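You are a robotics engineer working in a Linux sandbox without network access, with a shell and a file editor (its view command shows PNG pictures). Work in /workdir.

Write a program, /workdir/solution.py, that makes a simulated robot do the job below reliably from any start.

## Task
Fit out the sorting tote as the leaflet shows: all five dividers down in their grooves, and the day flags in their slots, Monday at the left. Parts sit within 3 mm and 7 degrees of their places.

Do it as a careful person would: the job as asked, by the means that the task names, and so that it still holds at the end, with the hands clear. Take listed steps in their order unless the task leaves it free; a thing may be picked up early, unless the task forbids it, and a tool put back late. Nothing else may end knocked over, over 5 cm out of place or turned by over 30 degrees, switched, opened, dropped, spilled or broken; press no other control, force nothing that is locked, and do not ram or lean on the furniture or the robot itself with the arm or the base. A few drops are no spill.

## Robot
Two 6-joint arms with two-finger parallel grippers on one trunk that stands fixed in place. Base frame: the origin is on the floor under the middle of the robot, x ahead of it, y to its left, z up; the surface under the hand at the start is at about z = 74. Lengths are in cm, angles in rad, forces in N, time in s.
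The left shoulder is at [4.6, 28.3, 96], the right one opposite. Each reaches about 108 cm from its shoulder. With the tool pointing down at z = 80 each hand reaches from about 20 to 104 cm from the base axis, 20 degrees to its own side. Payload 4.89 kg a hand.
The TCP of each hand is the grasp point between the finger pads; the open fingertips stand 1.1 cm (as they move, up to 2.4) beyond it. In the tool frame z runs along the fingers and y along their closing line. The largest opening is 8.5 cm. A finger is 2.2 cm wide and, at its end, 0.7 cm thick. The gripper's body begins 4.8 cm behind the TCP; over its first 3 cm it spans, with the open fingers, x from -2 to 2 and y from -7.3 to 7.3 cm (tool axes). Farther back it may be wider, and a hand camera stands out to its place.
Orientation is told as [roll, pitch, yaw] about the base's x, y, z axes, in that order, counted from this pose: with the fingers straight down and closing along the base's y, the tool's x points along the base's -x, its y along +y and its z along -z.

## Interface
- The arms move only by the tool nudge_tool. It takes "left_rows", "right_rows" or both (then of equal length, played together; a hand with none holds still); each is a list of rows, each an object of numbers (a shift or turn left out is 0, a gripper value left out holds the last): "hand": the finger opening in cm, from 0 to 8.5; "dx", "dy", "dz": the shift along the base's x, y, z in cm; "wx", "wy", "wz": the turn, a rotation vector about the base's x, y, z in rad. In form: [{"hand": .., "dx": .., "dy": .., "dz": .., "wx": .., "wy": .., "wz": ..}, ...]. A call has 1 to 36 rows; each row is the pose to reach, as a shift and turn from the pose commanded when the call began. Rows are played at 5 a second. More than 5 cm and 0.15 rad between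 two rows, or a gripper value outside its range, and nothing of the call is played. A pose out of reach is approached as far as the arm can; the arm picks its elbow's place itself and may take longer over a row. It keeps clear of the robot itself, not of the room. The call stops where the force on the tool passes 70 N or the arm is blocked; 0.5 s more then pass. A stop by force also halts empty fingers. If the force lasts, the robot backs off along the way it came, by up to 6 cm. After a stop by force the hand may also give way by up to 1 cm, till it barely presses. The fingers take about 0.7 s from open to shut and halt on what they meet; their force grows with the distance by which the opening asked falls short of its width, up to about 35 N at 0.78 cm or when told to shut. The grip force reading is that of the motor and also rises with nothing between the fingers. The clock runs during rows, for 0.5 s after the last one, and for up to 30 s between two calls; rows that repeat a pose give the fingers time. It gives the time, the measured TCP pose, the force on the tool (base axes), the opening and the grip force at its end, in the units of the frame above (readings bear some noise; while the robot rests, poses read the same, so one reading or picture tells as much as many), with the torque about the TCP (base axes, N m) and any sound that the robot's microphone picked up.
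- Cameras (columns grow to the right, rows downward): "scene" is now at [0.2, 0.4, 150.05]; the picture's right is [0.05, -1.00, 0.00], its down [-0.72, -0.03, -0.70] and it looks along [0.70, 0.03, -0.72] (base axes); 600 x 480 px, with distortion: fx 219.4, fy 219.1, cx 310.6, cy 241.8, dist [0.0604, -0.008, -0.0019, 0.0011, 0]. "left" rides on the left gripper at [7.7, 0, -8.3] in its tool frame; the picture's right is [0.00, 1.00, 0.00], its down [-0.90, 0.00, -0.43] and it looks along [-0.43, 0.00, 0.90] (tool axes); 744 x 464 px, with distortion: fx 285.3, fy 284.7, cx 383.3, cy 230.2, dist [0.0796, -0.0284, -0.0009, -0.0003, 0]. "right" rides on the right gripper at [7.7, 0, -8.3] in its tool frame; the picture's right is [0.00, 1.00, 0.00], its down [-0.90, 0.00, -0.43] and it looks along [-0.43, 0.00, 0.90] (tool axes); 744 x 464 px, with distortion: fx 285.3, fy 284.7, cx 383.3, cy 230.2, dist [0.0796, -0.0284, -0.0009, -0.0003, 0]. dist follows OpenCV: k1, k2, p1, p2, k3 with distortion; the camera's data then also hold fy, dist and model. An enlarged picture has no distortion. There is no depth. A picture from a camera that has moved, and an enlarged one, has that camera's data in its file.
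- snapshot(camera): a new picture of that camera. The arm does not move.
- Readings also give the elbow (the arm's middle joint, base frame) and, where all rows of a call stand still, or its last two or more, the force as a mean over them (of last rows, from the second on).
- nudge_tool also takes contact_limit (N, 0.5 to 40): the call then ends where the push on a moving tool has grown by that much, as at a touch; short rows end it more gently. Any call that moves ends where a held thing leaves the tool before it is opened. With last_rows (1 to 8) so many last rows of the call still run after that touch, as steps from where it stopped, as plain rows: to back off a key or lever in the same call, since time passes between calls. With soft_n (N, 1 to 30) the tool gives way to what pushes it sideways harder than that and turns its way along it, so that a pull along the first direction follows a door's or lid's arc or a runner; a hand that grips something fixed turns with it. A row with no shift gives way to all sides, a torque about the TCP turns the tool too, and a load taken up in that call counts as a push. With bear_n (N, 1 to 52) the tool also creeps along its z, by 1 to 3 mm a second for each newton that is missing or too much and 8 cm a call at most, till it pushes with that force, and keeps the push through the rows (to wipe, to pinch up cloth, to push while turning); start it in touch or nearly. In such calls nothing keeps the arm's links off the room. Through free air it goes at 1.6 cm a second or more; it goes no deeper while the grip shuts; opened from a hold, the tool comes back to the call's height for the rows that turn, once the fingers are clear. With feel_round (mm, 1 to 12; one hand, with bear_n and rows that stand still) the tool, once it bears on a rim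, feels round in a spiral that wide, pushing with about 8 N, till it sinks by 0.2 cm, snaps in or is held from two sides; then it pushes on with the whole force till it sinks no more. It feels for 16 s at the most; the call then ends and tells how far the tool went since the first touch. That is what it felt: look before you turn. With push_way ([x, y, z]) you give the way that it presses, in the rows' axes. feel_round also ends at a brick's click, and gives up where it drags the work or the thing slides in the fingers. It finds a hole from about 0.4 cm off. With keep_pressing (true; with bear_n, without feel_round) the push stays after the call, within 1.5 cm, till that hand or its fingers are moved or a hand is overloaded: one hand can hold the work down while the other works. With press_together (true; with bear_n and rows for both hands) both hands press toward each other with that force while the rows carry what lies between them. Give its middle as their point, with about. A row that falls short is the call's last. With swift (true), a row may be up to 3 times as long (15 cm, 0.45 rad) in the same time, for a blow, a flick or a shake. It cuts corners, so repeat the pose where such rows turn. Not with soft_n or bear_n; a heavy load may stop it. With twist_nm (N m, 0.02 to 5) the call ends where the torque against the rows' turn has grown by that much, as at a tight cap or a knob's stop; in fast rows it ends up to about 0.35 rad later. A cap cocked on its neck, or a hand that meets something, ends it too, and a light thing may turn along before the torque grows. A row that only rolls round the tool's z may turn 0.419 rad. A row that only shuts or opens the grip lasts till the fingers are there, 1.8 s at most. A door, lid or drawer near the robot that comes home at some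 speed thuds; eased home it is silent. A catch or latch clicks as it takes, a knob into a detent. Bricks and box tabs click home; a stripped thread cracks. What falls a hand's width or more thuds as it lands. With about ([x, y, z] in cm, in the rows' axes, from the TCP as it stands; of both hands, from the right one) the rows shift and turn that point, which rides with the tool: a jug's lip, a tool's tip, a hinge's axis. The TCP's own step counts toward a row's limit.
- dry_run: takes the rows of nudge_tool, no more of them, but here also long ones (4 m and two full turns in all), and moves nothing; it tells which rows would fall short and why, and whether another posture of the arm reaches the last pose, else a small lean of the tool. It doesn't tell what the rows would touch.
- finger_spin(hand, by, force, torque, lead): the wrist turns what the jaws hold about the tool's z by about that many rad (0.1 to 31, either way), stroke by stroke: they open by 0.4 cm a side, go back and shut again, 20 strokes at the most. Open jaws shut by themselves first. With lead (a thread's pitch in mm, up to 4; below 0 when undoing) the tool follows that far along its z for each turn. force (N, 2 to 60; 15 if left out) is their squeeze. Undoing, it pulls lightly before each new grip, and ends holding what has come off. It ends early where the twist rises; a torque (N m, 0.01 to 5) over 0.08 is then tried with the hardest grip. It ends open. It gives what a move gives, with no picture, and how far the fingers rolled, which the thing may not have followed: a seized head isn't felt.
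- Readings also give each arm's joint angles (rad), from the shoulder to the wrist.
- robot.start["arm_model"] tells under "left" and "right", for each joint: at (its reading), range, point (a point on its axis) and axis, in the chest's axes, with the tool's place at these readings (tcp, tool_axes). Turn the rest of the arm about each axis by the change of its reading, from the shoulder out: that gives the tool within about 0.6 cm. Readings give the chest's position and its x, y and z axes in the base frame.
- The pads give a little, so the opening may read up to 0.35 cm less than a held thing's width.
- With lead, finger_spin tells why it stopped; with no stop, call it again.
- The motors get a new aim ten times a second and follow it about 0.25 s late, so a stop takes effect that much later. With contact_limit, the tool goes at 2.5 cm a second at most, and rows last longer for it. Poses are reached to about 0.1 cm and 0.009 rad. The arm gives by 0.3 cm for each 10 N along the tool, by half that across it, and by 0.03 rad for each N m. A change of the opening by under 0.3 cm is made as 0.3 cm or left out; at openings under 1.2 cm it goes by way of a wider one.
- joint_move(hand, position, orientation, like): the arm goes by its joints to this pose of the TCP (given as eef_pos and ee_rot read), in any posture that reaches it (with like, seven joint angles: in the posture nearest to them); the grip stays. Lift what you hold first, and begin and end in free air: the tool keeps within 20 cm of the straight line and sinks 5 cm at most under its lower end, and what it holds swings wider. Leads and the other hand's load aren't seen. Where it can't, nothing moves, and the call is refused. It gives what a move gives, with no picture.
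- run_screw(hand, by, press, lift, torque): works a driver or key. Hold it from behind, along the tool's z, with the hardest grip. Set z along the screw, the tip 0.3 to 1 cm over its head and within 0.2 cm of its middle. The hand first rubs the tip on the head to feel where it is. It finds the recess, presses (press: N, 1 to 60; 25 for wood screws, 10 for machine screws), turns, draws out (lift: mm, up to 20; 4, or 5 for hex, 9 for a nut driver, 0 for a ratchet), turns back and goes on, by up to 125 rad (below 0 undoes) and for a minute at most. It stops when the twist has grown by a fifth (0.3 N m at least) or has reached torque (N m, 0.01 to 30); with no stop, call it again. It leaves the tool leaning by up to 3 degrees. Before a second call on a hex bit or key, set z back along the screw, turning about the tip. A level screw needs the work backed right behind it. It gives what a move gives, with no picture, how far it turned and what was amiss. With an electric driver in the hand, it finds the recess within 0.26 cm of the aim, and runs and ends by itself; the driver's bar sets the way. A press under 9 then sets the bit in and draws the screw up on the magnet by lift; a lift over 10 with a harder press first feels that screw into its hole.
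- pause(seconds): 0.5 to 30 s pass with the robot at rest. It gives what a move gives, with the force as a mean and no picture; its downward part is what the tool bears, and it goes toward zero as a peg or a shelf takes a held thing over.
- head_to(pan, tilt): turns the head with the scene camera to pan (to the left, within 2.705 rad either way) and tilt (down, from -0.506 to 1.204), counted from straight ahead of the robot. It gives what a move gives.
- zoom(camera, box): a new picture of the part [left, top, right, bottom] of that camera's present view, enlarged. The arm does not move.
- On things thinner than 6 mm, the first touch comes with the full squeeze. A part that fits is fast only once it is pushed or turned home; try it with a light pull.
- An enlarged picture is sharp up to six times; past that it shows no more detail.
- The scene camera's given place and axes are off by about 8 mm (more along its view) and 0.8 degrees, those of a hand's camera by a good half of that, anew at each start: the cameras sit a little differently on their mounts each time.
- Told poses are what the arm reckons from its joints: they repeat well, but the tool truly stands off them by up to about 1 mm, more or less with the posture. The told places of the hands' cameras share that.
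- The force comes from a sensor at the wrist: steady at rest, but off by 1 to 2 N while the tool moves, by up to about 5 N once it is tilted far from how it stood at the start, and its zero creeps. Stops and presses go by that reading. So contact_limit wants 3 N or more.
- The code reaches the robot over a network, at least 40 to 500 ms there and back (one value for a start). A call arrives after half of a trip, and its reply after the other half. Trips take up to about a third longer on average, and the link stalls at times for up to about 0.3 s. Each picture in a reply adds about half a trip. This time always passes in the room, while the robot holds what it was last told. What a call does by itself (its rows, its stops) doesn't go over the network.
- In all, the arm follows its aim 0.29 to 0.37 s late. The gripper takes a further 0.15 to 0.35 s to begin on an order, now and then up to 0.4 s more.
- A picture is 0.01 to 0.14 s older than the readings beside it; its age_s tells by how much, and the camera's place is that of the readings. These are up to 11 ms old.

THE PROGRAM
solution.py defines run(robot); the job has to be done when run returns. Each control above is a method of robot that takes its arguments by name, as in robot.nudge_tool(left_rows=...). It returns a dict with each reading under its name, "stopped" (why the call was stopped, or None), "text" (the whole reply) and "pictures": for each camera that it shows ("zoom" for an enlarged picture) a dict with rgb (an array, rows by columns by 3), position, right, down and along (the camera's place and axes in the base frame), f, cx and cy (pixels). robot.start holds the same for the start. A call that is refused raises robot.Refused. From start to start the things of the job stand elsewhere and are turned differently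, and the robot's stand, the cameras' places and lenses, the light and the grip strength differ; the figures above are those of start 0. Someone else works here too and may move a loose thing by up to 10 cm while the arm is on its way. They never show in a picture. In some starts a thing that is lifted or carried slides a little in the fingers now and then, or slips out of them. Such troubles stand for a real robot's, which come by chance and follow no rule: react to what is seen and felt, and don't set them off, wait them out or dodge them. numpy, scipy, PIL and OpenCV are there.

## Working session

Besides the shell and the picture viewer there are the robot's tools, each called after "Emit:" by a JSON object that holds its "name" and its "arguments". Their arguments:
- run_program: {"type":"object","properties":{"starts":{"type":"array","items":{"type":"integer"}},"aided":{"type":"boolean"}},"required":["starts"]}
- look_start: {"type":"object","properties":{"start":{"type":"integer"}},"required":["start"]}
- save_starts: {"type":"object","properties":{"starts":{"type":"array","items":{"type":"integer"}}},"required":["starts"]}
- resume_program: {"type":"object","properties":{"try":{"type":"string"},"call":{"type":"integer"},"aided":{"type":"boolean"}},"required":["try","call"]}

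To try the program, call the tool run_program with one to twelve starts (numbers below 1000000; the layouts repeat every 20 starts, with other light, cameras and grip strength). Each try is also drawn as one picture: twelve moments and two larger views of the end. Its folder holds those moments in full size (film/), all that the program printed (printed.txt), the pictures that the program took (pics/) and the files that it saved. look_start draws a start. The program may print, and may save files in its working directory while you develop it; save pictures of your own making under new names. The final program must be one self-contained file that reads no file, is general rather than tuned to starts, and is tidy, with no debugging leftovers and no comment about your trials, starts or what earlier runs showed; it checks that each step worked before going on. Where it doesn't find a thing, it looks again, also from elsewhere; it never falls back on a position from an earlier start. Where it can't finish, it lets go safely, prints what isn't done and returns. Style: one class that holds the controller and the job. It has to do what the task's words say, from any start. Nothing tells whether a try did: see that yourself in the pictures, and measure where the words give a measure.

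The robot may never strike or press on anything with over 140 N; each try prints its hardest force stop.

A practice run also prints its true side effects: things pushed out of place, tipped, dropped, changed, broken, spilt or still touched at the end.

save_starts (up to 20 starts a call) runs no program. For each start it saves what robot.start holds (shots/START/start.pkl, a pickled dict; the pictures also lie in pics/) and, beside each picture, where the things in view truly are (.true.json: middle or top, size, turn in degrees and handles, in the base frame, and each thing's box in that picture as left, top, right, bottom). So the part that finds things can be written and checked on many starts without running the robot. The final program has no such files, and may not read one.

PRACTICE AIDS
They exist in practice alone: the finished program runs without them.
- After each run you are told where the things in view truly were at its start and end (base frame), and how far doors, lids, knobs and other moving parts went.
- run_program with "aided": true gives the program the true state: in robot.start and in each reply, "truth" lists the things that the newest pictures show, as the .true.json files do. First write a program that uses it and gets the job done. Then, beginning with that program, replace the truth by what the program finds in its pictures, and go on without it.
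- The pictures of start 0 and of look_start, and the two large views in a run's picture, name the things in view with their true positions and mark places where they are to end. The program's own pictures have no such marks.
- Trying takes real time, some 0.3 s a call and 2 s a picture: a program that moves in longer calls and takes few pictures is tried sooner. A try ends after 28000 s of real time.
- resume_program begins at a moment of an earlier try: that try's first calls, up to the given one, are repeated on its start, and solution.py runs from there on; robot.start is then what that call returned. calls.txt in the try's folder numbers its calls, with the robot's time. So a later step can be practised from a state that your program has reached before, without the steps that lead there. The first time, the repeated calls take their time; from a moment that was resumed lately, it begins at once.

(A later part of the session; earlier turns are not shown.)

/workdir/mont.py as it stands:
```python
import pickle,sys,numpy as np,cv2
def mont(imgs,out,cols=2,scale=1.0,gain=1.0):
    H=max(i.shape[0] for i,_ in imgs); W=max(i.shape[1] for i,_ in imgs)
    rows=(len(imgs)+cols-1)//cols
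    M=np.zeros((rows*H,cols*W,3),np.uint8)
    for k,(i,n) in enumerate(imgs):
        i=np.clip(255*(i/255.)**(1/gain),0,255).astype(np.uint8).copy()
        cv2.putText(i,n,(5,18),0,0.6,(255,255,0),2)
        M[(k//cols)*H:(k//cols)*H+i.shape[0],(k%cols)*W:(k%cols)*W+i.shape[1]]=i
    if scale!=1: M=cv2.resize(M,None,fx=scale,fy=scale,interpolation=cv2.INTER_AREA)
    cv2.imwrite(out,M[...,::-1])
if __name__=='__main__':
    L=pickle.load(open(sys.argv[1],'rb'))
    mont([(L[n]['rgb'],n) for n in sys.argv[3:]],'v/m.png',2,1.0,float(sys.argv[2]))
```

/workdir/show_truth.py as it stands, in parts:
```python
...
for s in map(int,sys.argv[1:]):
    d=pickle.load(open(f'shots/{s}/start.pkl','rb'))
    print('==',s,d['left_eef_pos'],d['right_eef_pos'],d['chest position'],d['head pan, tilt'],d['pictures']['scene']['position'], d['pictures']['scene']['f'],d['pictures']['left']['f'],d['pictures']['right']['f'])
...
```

View /workdir/v/m.png

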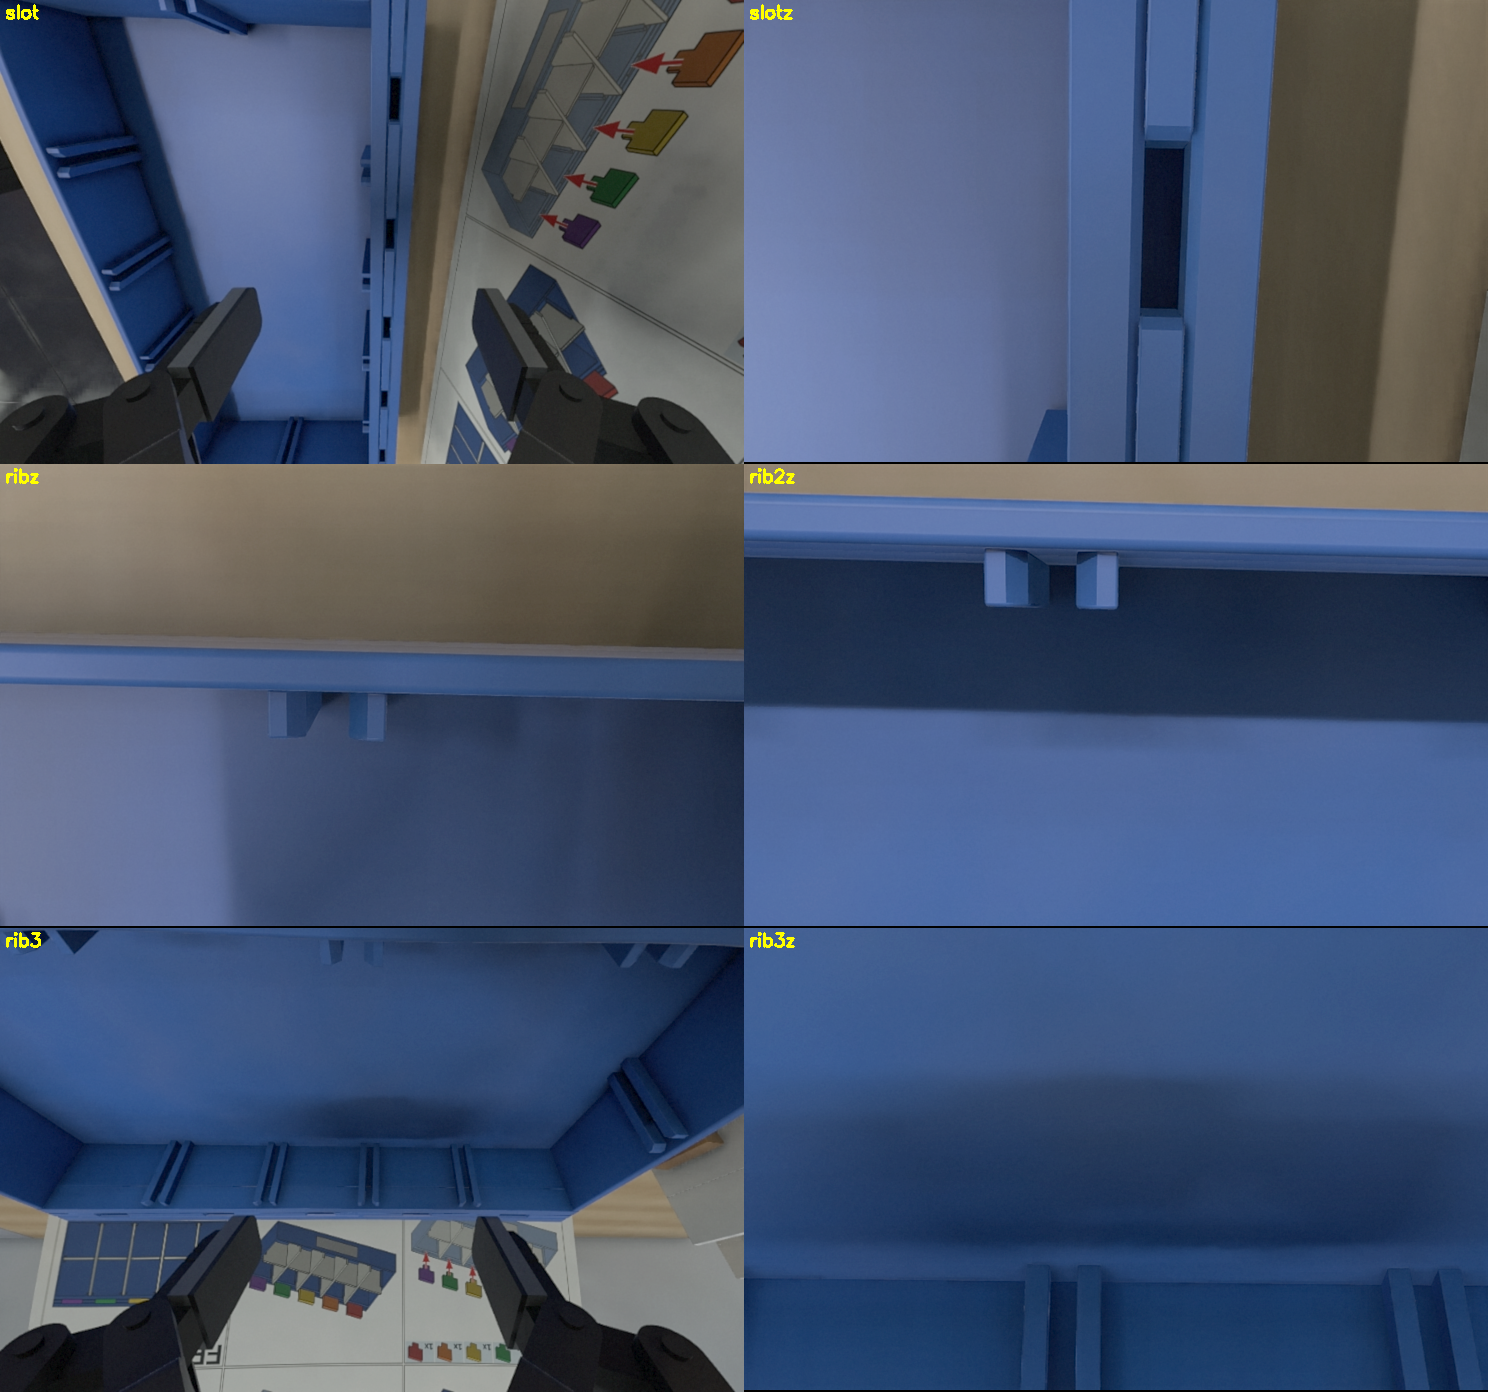

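```bash
cd /workdir; python3 mont.py runs/003_start0/log.pkl 1.3 pre shut held side1 fshut fheld; python3 - <<'E'
import cv2
i=cv2.imread('/workdir/v/m.png'); cv2.imwrite('/workdir/v/m.jpg',i,[1,88])
E
```

```text
(no output)
```

View /workdir/v/m.jpg

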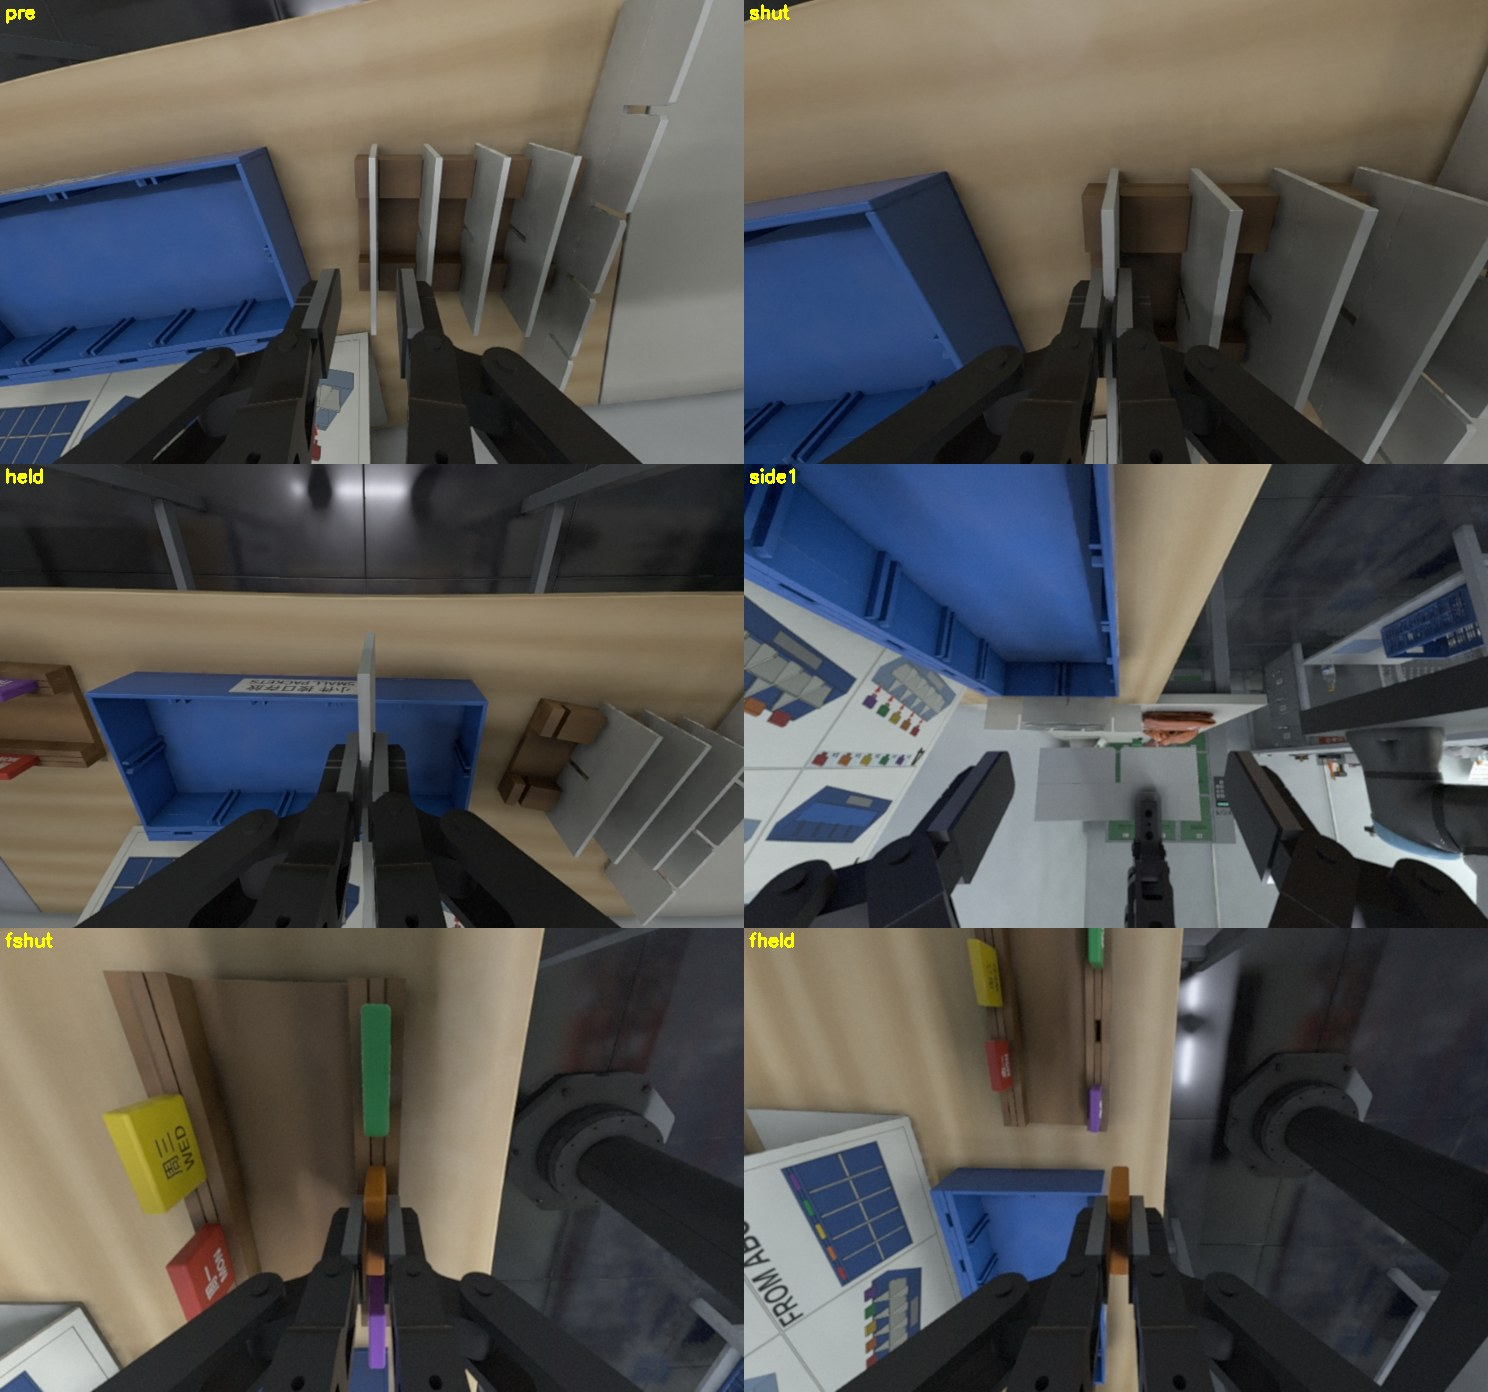

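```bash
cd /workdir; cat > geo.py <<'E'
import numpy as np, cv2, pickle
from scipy.spatial.transform import Rotation as Rot
from scipy.optimize import least_squares
from scipy.ndimage import map_coordinates, gaussian_filter1d
def pose(p,rv=(0,0,0)):
    T=np.eye(4); T[:3,:3]=Rot.from_rotvec(rv).as_matrix(); T[:3,3]=p; return T
def d6(v): return pose(v[:3],v[3:6])
def camT(p):
    T=np.eye(4); R=np.c_[p['right'],p['down'],p['along']]; u,s,v=np.linalg.svd(R); T[:3,:3]=u@v; T[:3,3]=p['position']; return T
def ap(T,P): return np.asarray(P)@T[:3,:3].T+T[:3,3]
def proj(p,C,fs=1):
    x=C[...,0]/C[...,2]; y=C[...,1]/C[...,2]
    if 'dist' in p:
        k1,k2,p1,p2,k3=p['dist']; r=x*x+y*y; g=1+k1*r+k2*r*r+k3*r**3
        x,y=x*g+2*p1*x*y+p2*(r+2*x*x),y*g+p1*(r+2*y*y)+2*p2*x*y
    return np.stack([p['f']*fs*x+p['cx'],p.get('fy',p['f'])*fs*y+p['cy']],-1)
def rectify(p,Tc,To,us,vs,fn):
    U,V=np.meshgrid(us,vs); P=fn(U,V); C=ap(np.linalg.inv(Tc)@To,P); uv=proj(p,C).astype(np.float32)
    bad=(C[...,2]<1)|(np.hypot(C[...,0],C[...,1])>1.7*C[...,2]); uv[bad]=-10
    return cv2.remap(p['rgb'],uv[...,0],uv[...,1],cv2.INTER_CUBIC)
E
cat > fit1.py <<'E'
from geo import *
from mont import mont
L=pickle.load(open('runs/003_start0/log.pkl','rb'))
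names=[f'T{i}' for i in range(9)]+['slot','rib','rib2']
def sil(cam,a,b,h):
    # silhouette samples of box, seen from cam (object frame)
    lo=np.array([-a,-b,0]);hi=np.array([a,b,h]); out=[]
    for ax in range(3):
        i,j=[k for k in range(3) if k!=ax]
        for si in(0,1):
            for sj in(0,1):
                fi=(cam[i]>hi[i]) if si else cam[i]<lo[i]; fj=(cam[j]>hi[j]) if sj else cam[j]<lo[j]
                if fi==fj: continue
                n=int((hi[ax]-lo[ax])/0.4)
                for t in np.linspace(.03,.97,n):
                    q=np.zeros(3); q[ax]=t; q[i]=si;q[j]=sj; d=np.zeros(3); d[ax]=1; o=np.zeros(3); o[i]=2*si-1;o[j]=2*sj-1
                    out.append(np.r_[q,d,o])
    return np.array(out)
def unpack(x): return d6(x[:6]),pose([x[6],x[7],x[8]],[0,0,x[9]]),x[10:13],x[13]
x=np.r_[np.zeros(6),70.7,-1.7,74,np.radians(-1),8.2,15.9,5,1,np.zeros(6*len(names))]; x0=x.copy()
def pts(S,dim): return np.array([-dim[0],-dim[1],0])+S[:,:3]*[2*dim[0],2*dim[1],dim[2]]
def TC(x,k,n): return camT(L[n])@d6(x[14+6*k:20+6*k])@d6(x[:6])
for it,rng in enumerate([25,15,8,4,3,3]):
    M,To,dim,fs=unpack(x); obs=[]
    for k,n in enumerate(names):
        p=L[n]; A=np.linalg.inv(TC(x,k,n))@To; S=sil(np.linalg.inv(A)[:3,3],*dim); P=pts(S,dim); C=ap(A,P)
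        uv=proj(p,C,fs); t=proj(p,ap(A,P+.05*S[:,3:6]),fs)-uv; t/=np.linalg.norm(t,axis=1)[:,None]; nn=np.c_[t[:,1],-t[:,0]]
        o=proj(p,ap(A,P+.05*S[:,6:9]),fs)-uv; nn*=np.sign((o*nn).sum(1))[:,None]
        ok=(C[:,2]>1)&(np.hypot(C[:,0],C[:,1])<1.6*C[:,2])&(uv[:,0]>6)&(uv[:,0]<738)&(uv[:,1]>6)&(uv[:,1]<458)&(S[:,2]>0.02)
        S,uv,nn=S[ok],uv[ok],nn[ok]
        s=np.arange(-rng-3,rng+3.01,.5); Q=uv[:,None]+s[None,:,None]*nn[:,None]
        im=p['rgb'].astype(np.float32); pr=cv2.remap(im,Q[...,0].astype(np.float32),Q[...,1].astype(np.float32),cv2.INTER_CUBIC,borderMode=cv2.BORDER_REPLICATE)
        f=pr[...,0]-pr[...,2]; g=gaussian_filter1d(f,1.5,axis=1,order=1)[:,5:-5]; j=np.clip(g.argmax(1),1,g.shape[1]-2); r=np.arange(len(j))
        a,b,c=g[r,j-1],g[r,j],g[r,j+1]; off=s[5:-5][j]+.5*.5*(a-c)/(a-2*b+c-1e-9)
        good=(b>4)&(f[r,j+10]>8)&(f[r,j]<-15)&(b>=a)&(b>=c)
        obs.append((S[good],(uv+off[:,None]*nn)[good],nn[good]))
    def res(x,split=False):
        M,To,dim,fs=unpack(x); r=[]
        for k,(n,(S,q,nn)) in enumerate(zip(names,obs)):
            r.append(((proj(L[n],ap(np.linalg.inv(TC(x,k,n))@To,pts(S,dim)),fs)-q)*nn).sum(1))
        if split: return r
        pr=(x-x0)/np.r_[[2]*3,[.05]*3,9,9,.3,1,.3,.3,.05,0.02,np.tile([.02]*3+[.0007]*3,len(names))]
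        e=np.concatenate(r); sc=max(.3,rng/8)
        return np.r_[np.sign(e)*np.sqrt(np.log1p((e/sc)**2))*.5,pr]
    x=least_squares(res,x,max_nfev=15).x
    r=res(x,True); print(rng,np.round(x[:14],4),[ (len(e),round(float(np.median(abs(e))),2)) for e in r])
print(np.round(x[14:].reshape(-1,6),4))
pickle.dump((x,names),open('fit1.pkl','wb'))
E
python3 fit1.py
```

```text
25 [ 6.27100e-01  4.95000e-02  3.07000e-01  1.36000e-02  3.00000e-03
 -4.20000e-03  7.07528e+01 -1.84410e+00  7.39290e+01 -1.80000e-02
  8.19750e+00  1.58724e+01  4.99830e+00  9.99200e-01] [(100, 0.09), (212, 0.14), (94, 0.12), (124, 0.12), (182, 0.13), (125, 0.1), (159, 0.15), (177, 0.13), (126, 0.11), (114, 0.24), (117, 0.15), (115, 0.13)]
15 [ 6.24300e-01  4.63000e-02  3.21200e-01  1.35000e-02  3.10000e-03
 -4.20000e-03  7.07541e+01 -1.84000e+00  7.39166e+01 -1.81000e-02
  8.19870e+00  1.58760e+01  4.99770e+00  9.99300e-01] [(101, 0.09), (211, 0.11), (95, 0.13), (126, 0.08), (183, 0.13), (125, 0.09), (158, 0.11), (180, 0.09), (127, 0.1), (108, 0.2), (111, 0.13), (110, 0.1)]
8 [ 6.20000e-01  4.49000e-02  3.14800e-01  1.34000e-02  3.30000e-03
 -4.30000e-03  7.07539e+01 -1.83700e+00  7.39209e+01 -1.79000e-02
  8.19800e+00  1.58743e+01  4.99780e+00  9.99500e-01] [(101, 0.09), (211, 0.08), (95, 0.1), (126, 0.07), (183, 0.12), (125, 0.09), (158, 0.07), (180, 0.07), (127, 0.08), (112, 0.12), (111, 0.09), (110, 0.09)]
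4 [ 6.09500e-01  4.19000e-02  3.04100e-01  1.32000e-02  3.80000e-03
 -4.30000e-03  7.07526e+01 -1.83340e+00  7.39272e+01 -1.78000e-02
  8.19930e+00  1.58756e+01  4.99800e+00  9.99600e-01] [(101, 0.07), (211, 0.07), (95, 0.09), (126, 0.07), (183, 0.11), (125, 0.08), (158, 0.05), (180, 0.07), (127, 0.07), (114, 0.09), (111, 0.06), (110, 0.08)]
3 [ 6.04400e-01  4.03000e-02  2.99800e-01  1.31000e-02  4.00000e-03
 -4.30000e-03  7.07517e+01 -1.83210e+00  7.39299e+01 -1.77000e-02
  8.20000e+00  1.58766e+01  4.99800e+00  9.99500e-01] [(101, 0.07), (211, 0.07), (95, 0.08), (126, 0.06), (183, 0.11), (125, 0.07), (158, 0.05), (180, 0.06), (127, 0.06), (114, 0.07), (111, 0.06), (110, 0.08)]
3 [ 6.04700e-01  4.11000e-02  2.98900e-01  1.31000e-02  4.00000e-03
 -4.30000e-03  7.07516e+01 -1.83220e+00  7.39314e+01 -1.78000e-02
  8.19960e+00  1.58758e+01  4.99810e+00  9.99500e-01] [(103, 0.07), (213, 0.07), (97, 0.07), (127, 0.07), (184, 0.11), (126, 0.07), (161, 0.06), (181, 0.06), (128, 0.06), (114, 0.07), (111, 0.06), (111, 0.08)]
[[ 0.     -0.0031 -0.0061  0.0002  0.      0.    ]
 [-0.0025 -0.0054 -0.0122  0.0002 -0.      0.0002]
 [-0.0008 -0.0094  0.002   0.0001 -0.0001  0.0002]
 [ 0.0024  0.0025  0.0073  0.      0.0001  0.    ]
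 [-0.0012 -0.0065  0.0133 -0.0003 -0.      0.0002]
 [ 0.0014  0.0021 -0.0057 -0.0001  0.0002 -0.0002]
 [ 0.0017  0.0044  0.0113 -0.0001 -0.0001 -0.    ]
 [ 0.002  -0.003   0.0004  0.0002  0.0002 -0.0001]
 [-0.001   0.0085 -0.0024 -0.0003  0.     -0.0001]
 [ 0.002   0.0122 -0.0256 -0.0001 -0.0002 -0.0005]
 [-0.0056 -0.0111  0.0105  0.0001 -0.0001 -0.    ]
 [ 0.0016  0.0086  0.0073  0.     -0.0001  0.0003]]
```

```bash
cd /workdir; cat > rect1.py <<'E'
from geo import *
from mont import mont
L=pickle.load(open('runs/003_start0/log.pkl','rb')); x,names=pickle.load(open('fit1.pkl','rb'))
M=d6(x[:6]); To=pose(x[6:9],[0,0,x[9]])
def TC(n):
    b=n.rstrip('z'); k=names.index(b) if b in names else None
    return camT(L[n])@(d6(x[14+6*k:20+6*k]) if k is not None else np.eye(4))@M
def show(n,u0,u1,v0,v1,fn,step=0.5,W=700):
    s=(u1-u0)/W; us=np.arange(u0,u1,s); vs=np.arange(v1,v0,-s)
    im=rectify(L[n],TC(n),To,us,vs,fn); im=np.clip(255*(im/255.)**.6,0,255).astype(np.uint8)
    for u in np.arange(np.ceil(u0*10),u1*10)/10:
        c=int(round((u-u0)/s)); big=abs(u/step-round(u/step))<1e-6; cv2.line(im,(c,im.shape[0]-(14 if big else 6)),(c,im.shape[0]),(255,255,0))
        if big: cv2.putText(im,f'{u:.1f}',(c-12,im.shape[0]-18),0,.4,(255,255,0))
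    for v in np.arange(np.ceil(v0*10),v1*10)/10:
        c=int(round((v1-v)/s)); big=abs(v/step-round(v/step))<1e-6; cv2.line(im,(0,c),(14 if big else 6,c),(255,255,0))
        if big: cv2.putText(im,f'{v:.1f}',(16,c+4),0,.4,(255,255,0))
    return im,n
top=lambda z:(lambda U,V:np.stack([V,U,0*U+z],-1))
if __name__=='__main__':
  mont([show('slotz',10.6,14.6,5.8,8.5,top(5)),show('rib2z',1.6,4.6,-8.6,-6.6,top(5)),
      show('ribz',-2.4,.6,14.3,16.3,lambda U,V:np.stack([U,V,0*U+5],-1)),
      show('rib3',-11,11,-1,6,lambda U,V:np.stack([0*U+5.9,U,V],-1),step=2),
      show('slot',-13,16,5,9,top(5),step=2),show('T5',-8.5,8.5,13,17,lambda U,V:np.stack([U,V,0*U+5],-1),step=2)],'v/m.jpg')
E
python3 rect1.py
```

```text
(no output)
```

View /workdir/v/m.jpg

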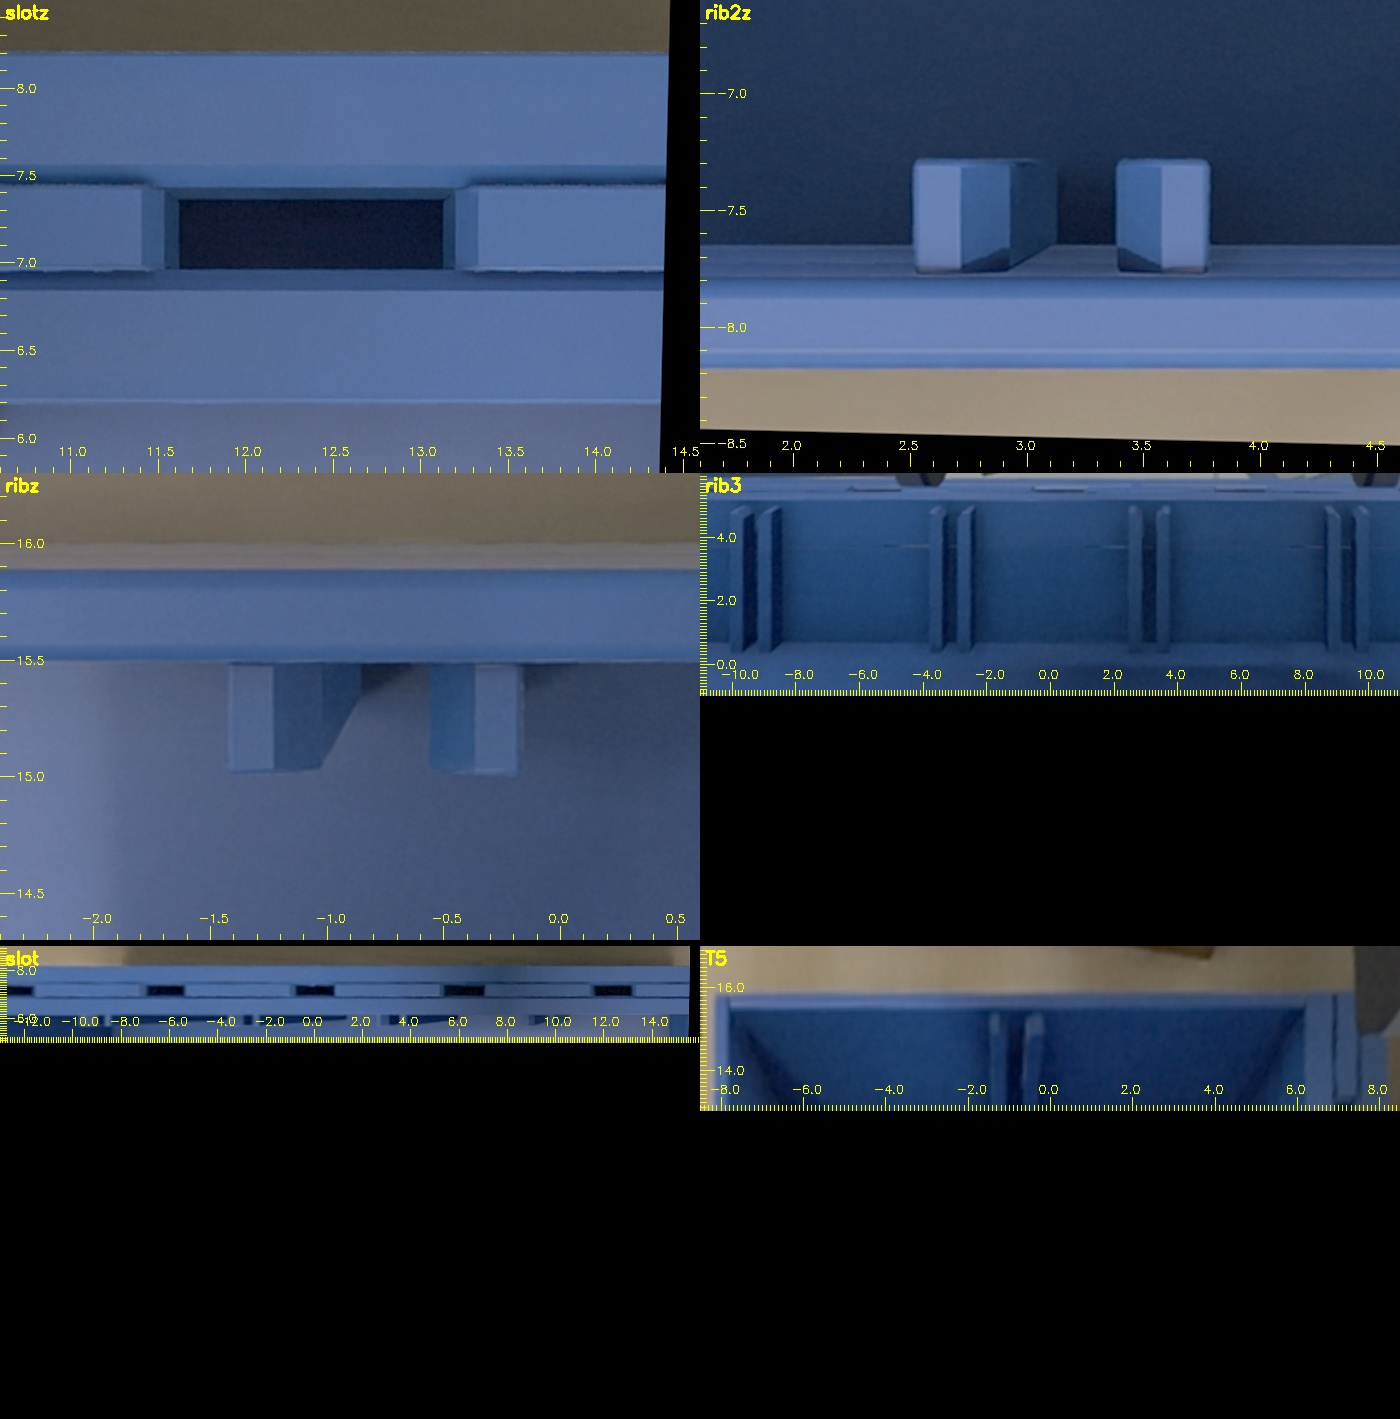

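```bash
cd /workdir; cat > col.py <<'E'
from geo import *
import json
def truth(s):
    T={}
    for c in('scene','left','right'):
        for t in json.load(open(f'shots/{s}/pics/000_{c}.true.json'))['things']: T[t['name']]=t
    return T
def lc(c): c=np.asarray(c,float)+2; return np.round([np.log(c[0]/c[1]),np.log(c[2]/c[1])],2)
if __name__=='__main__':
  for s in range(20):
    d=pickle.load(open(f'shots/{s}/start.pkl','rb')); T=truth(s); out=[]
    for c in('left','right'):
        p=d['pictures'][c]; im=p['rgb']; Ti=np.linalg.inv(camT(p))
        def at(P,r=2):
            uv=proj(p,ap(Ti,P)); u,v=int(uv[0]),int(uv[1])
            if not(r<u<744-r and r<v<464-r): return np.zeros(3)
            return np.median(im[v-r:v+r+1,u-r:u+r+1].reshape(-1,3),0)
        t=T['sorting tote']['centre']; sg=1 if c=='left' else -1
        w=at([t[0]-11,t[1]+sg*14,74],5); b=at([t[0],t[1]+sg*9,74.5],4)
        out.append(f"{c[0]} wood {w.astype(int)} {lc(w)} blue {lc(b)}")
        if c=='left':
            g=at(np.array(T['long divider']['centre'])+[-11,0,0],2); out.append(f"grey {int(g[1])} {lc(g)}")
        else:
            for n in('red','orange','yellow','green','purple'):
                q=np.array(T[n+' day flag']['centre'])+[0,0,1.5]; uv=proj(p,ap(Ti,q)).astype(int); w=im[max(uv[1]-9,0):uv[1]+10,max(uv[0]-9,0):uv[0]+10].reshape(-1,3)
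                if len(w):
                    h=cv2.cvtColor(w[None],cv2.COLOR_RGB2HSV)[0]; k=h[:,1]>=np.percentile(h[:,1],80); m=np.median(w[k],0); out.append(f"{n[0]}{lc(m)}")
    print(s,' '.join(out).replace('  ',' '))
E
python3 col.py; python3 - <<'E'
import sys; sys.path.insert(0,'/workdir')
from mont import mont; import cv2,pickle
L=pickle.load(open('/workdir/runs/003_start0/log.pkl','rb'))
ims=[(cv2.imread(f'/workdir/shots/{s}/pics/000_left.png')[...,::-1],str(s)) for s in(4,8,9,11,13,16,17)]+[(L['fscene']['rgb'][:464],'fscene'),(L['heldz']['rgb'],'heldz')]
mont(ims,'/workdir/v/m.jpg',3,0.75)
E
```

```text
0 l wood [128 111 84] [ 0.14 -0.27] blue [-0.52 0.63] grey 82 [ 0.04 -0.1 ] r wood [125 111 90] [ 0.12 -0.21] blue [-0.56 0.66] r[ 1.  -0.23] o[ 0.55 -0.84] y[ 0.14 -1.87] g[-0.96 -0.53] p[0.46 0.88]
1 l wood [118 105 90] [ 0.11 -0.15] blue [-0.6  0.75] grey 92 [-0.02 0.02] r wood [123 115 103] [ 0.07 -0.11] blue [-0.62 0.79] r[ 1.  -0.11] o[ 0.52 -0.67] y[ 0.11 -1.57] g[-0.97 -0.46] p[0.42 0.96]
2 l wood [129 119 93] [ 0.08 -0.24] blue [-0.59 0.65] grey 102 [-0.02 -0.08] r wood [0 0 0] [0. 0.] blue [-0.54 0.63] r[ 1.06 -0.2 ] o[ 0.54 -0.68] y[ 0.12 -1.69] g[-0.83 -0.53] p[0.45 0.8 ]
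3 l wood [115 95 72] [ 0.19 -0.27] blue [-0.5  0.63] grey 83 [ 0.05 -0.09] r wood [136 122 97] [ 0.11 -0.23] blue [-0.53 0.64] r[ 1.13 -0.34] o[ 0.59 -0.91] y[ 0.21 -2.14] g[-0.98 -0.61] p[0.49 0.88]
4 l wood [0 0 0] [0. 0.] blue [-0.44 0.56] grey 90 [-0.03 -0.13] r wood [115 108 89] [ 0.06 -0.19] blue [-0.6  0.66] r[ 1.02 -0.39] o[ 0.54 -1.02] y[ 0.1 -2.13] g[-1.16 -0.62] p[0.44 0.94]
5 l wood [0 0 0] [0. 0.] blue [-0.36 0.53] grey 82 [ 0.  -0.07] r wood [0 0 0] [0. 0.] blue [0. 0.] r[0.78 0.06] o[-0.12 -0.41] y[ 0.  -1.07] g[-0.88 -0.35] p[-0.58 0.45]
6 l wood [121 105 79] [ 0.14 -0.28] blue [-0.55 0.61] grey 94 [ 0.02 -0.11] r wood [85 74 55] [ 0.14 -0.29] blue [-0.58 0.63] r[ 1.31 -0.58] o[ 0.62 -1.14] y[ 0.19 -2.75] g[-0.99 -0.73] p[0.53 0.87]
7 l wood [126 110 93] [ 0.13 -0.16] blue [-0.51 0.72] grey 92 [ 0.01 -0.01] r wood [91 87 84] [ 0.04 -0.03] blue [-0.64 0.76] r[ 1.14 -0.2 ] o[ 0.6 -1.17] y[ 0.11 -1.78] g[-0.99 -0.63] p[0.52 0.91]
8 l wood [123 101 77] [ 0.19 -0.27] blue [-0.44 0.65] grey 87 [ 0.07 -0.07] r wood [106 92 72] [ 0.14 -0.24] blue [-0.55 0.66] r[ 1.01 -0.24] o[ 0.64 -1.31] y[ 0.18 -1.52] g[ 0.25 -0.56] p[0.66 0.84]
9 l wood [84 76 65] [ 0.1 -0.15] blue [-0.55 0.7 ] grey 87 [-0.03 -0.01] r wood [124 113 95] [ 0.09 -0.17] blue [-0.56 0.7 ] r[ 0.99 -0.07] o[ 0.52 -0.56] y[ 0.13 -1.46] g[-0.88 -0.46] p[0.43 0.89]
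10 l wood [146 115 89] [ 0.24 -0.25] blue [-0.36 0.59] grey 111 [ 0.12 -0.12] r wood [128 115 96] [ 0.11 -0.18] blue [-0.54 0.67] r[ 1.02 -0.17] o[ 0.58 -0.85] y[ 0.13 -1.59] g[-1.01 -0.53] p[0.44 0.89]
11 l wood [98 89 71] [ 0.09 -0.22] blue [-0.56 0.67] grey 84 [-0.04 -0.06] r wood [126 115 91] [ 0.09 -0.23] blue [-0.62 0.67] r[ 1.27 -0.37] o[ 0.59 -1.1 ] y[ 0.15 -2.83] g[-0.98 -0.58] p[0.49 0.86]
12 l wood [0 0 0] [0. 0.] blue [-0.48 0.65] grey 0 [0. 0.] r wood [0 0 0] [0. 0.] blue [-0.51 0.67] r[ 0.84 -0.15] o[-0.02 0.33] y[ 0.13 -1.3 ] g[ 0.13 -0.31] p[0.02 0.03]
13 l wood [149 138 119] [ 0.08 -0.15] blue [-0.51 0.69] grey 97 [ 0.11 -0.21] r wood [126 117 101] [ 0.07 -0.14] blue [-0.59 0.71] r[ 0.95 -0.1 ] o[ 0.55 -0.78] y[ 0.1 -1.27] g[-0.91 -0.46] p[0.45 0.95]
14 l wood [110 97 79] [ 0.12 -0.2 ] blue [-0.48 0.63] grey 94 [ 0.  -0.08] r wood [110 96 76] [ 0.13 -0.23] blue [-0.54 0.66] r[ 1.07 -0.33] o[ 0.57 -0.85] y[ 0.16 -1.96] g[-1.03 -0.57] p[0.45 0.87]
15 l wood [124 112 91] [ 0.1 -0.2] blue [-0.55 0.65] grey 100 [-0.01 -0.06] r wood [93 80 62] [ 0.15 -0.25] blue [-0.54 0.66] r[ 1.11 -0.33] o[ 0.62 -0.96] y[ 0.17 -1.99] g[-1.03 -0.59] p[0.5 0.88]
16 l wood [126 111 89] [ 0.12 -0.22] blue [-0.5  0.64] grey 97 [ 0.11 -0.25] r wood [99 90 76] [ 0.09 -0.17] blue [-0.59 0.7 ] r[ 1.14 -0.39] o[ 0.62 -1.08] y[ 0.11 -2.12] g[-0.95 -0.62] p[0.51 0.85]
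17 l wood [127 110 88] [ 0.14 -0.22] blue [-0.46 0.64] grey 101 [ 0.05 -0.07] r wood [98 88 74] [ 0.11 -0.17] blue [-0.6  0.69] r[ 1.25 -0.34] o[ 0.58 -0.94] y[ 0.16 -2.22] g[-1.06 -0.58] p[0.48 0.91]
18 l wood [137 128 102] [ 0.07 -0.22] blue [-0.55 0.64] grey 112 [-0.03 -0.07] r wood [125 112 88] [ 0.11 -0.24] blue [-0.56 0.63] r[ 1.34 -0.58] o[ 0.61 -1.21] y[ 0.21 -2.75] g[-0.97 -0.64] p[0.48 0.84]
19 l wood [125 113 92] [ 0.1 -0.2] blue [-0.47 0.62] grey 82 [ 0.06 -0.15] r wood [101 87 66] [ 0.15 -0.27] blue [-0.58 0.65] r[ 1.25 -0.46] o[ 0.61 -1.13] y[ 0.16 -2.48] g[-1.05 -0.63] p[0.53 0.92]
```

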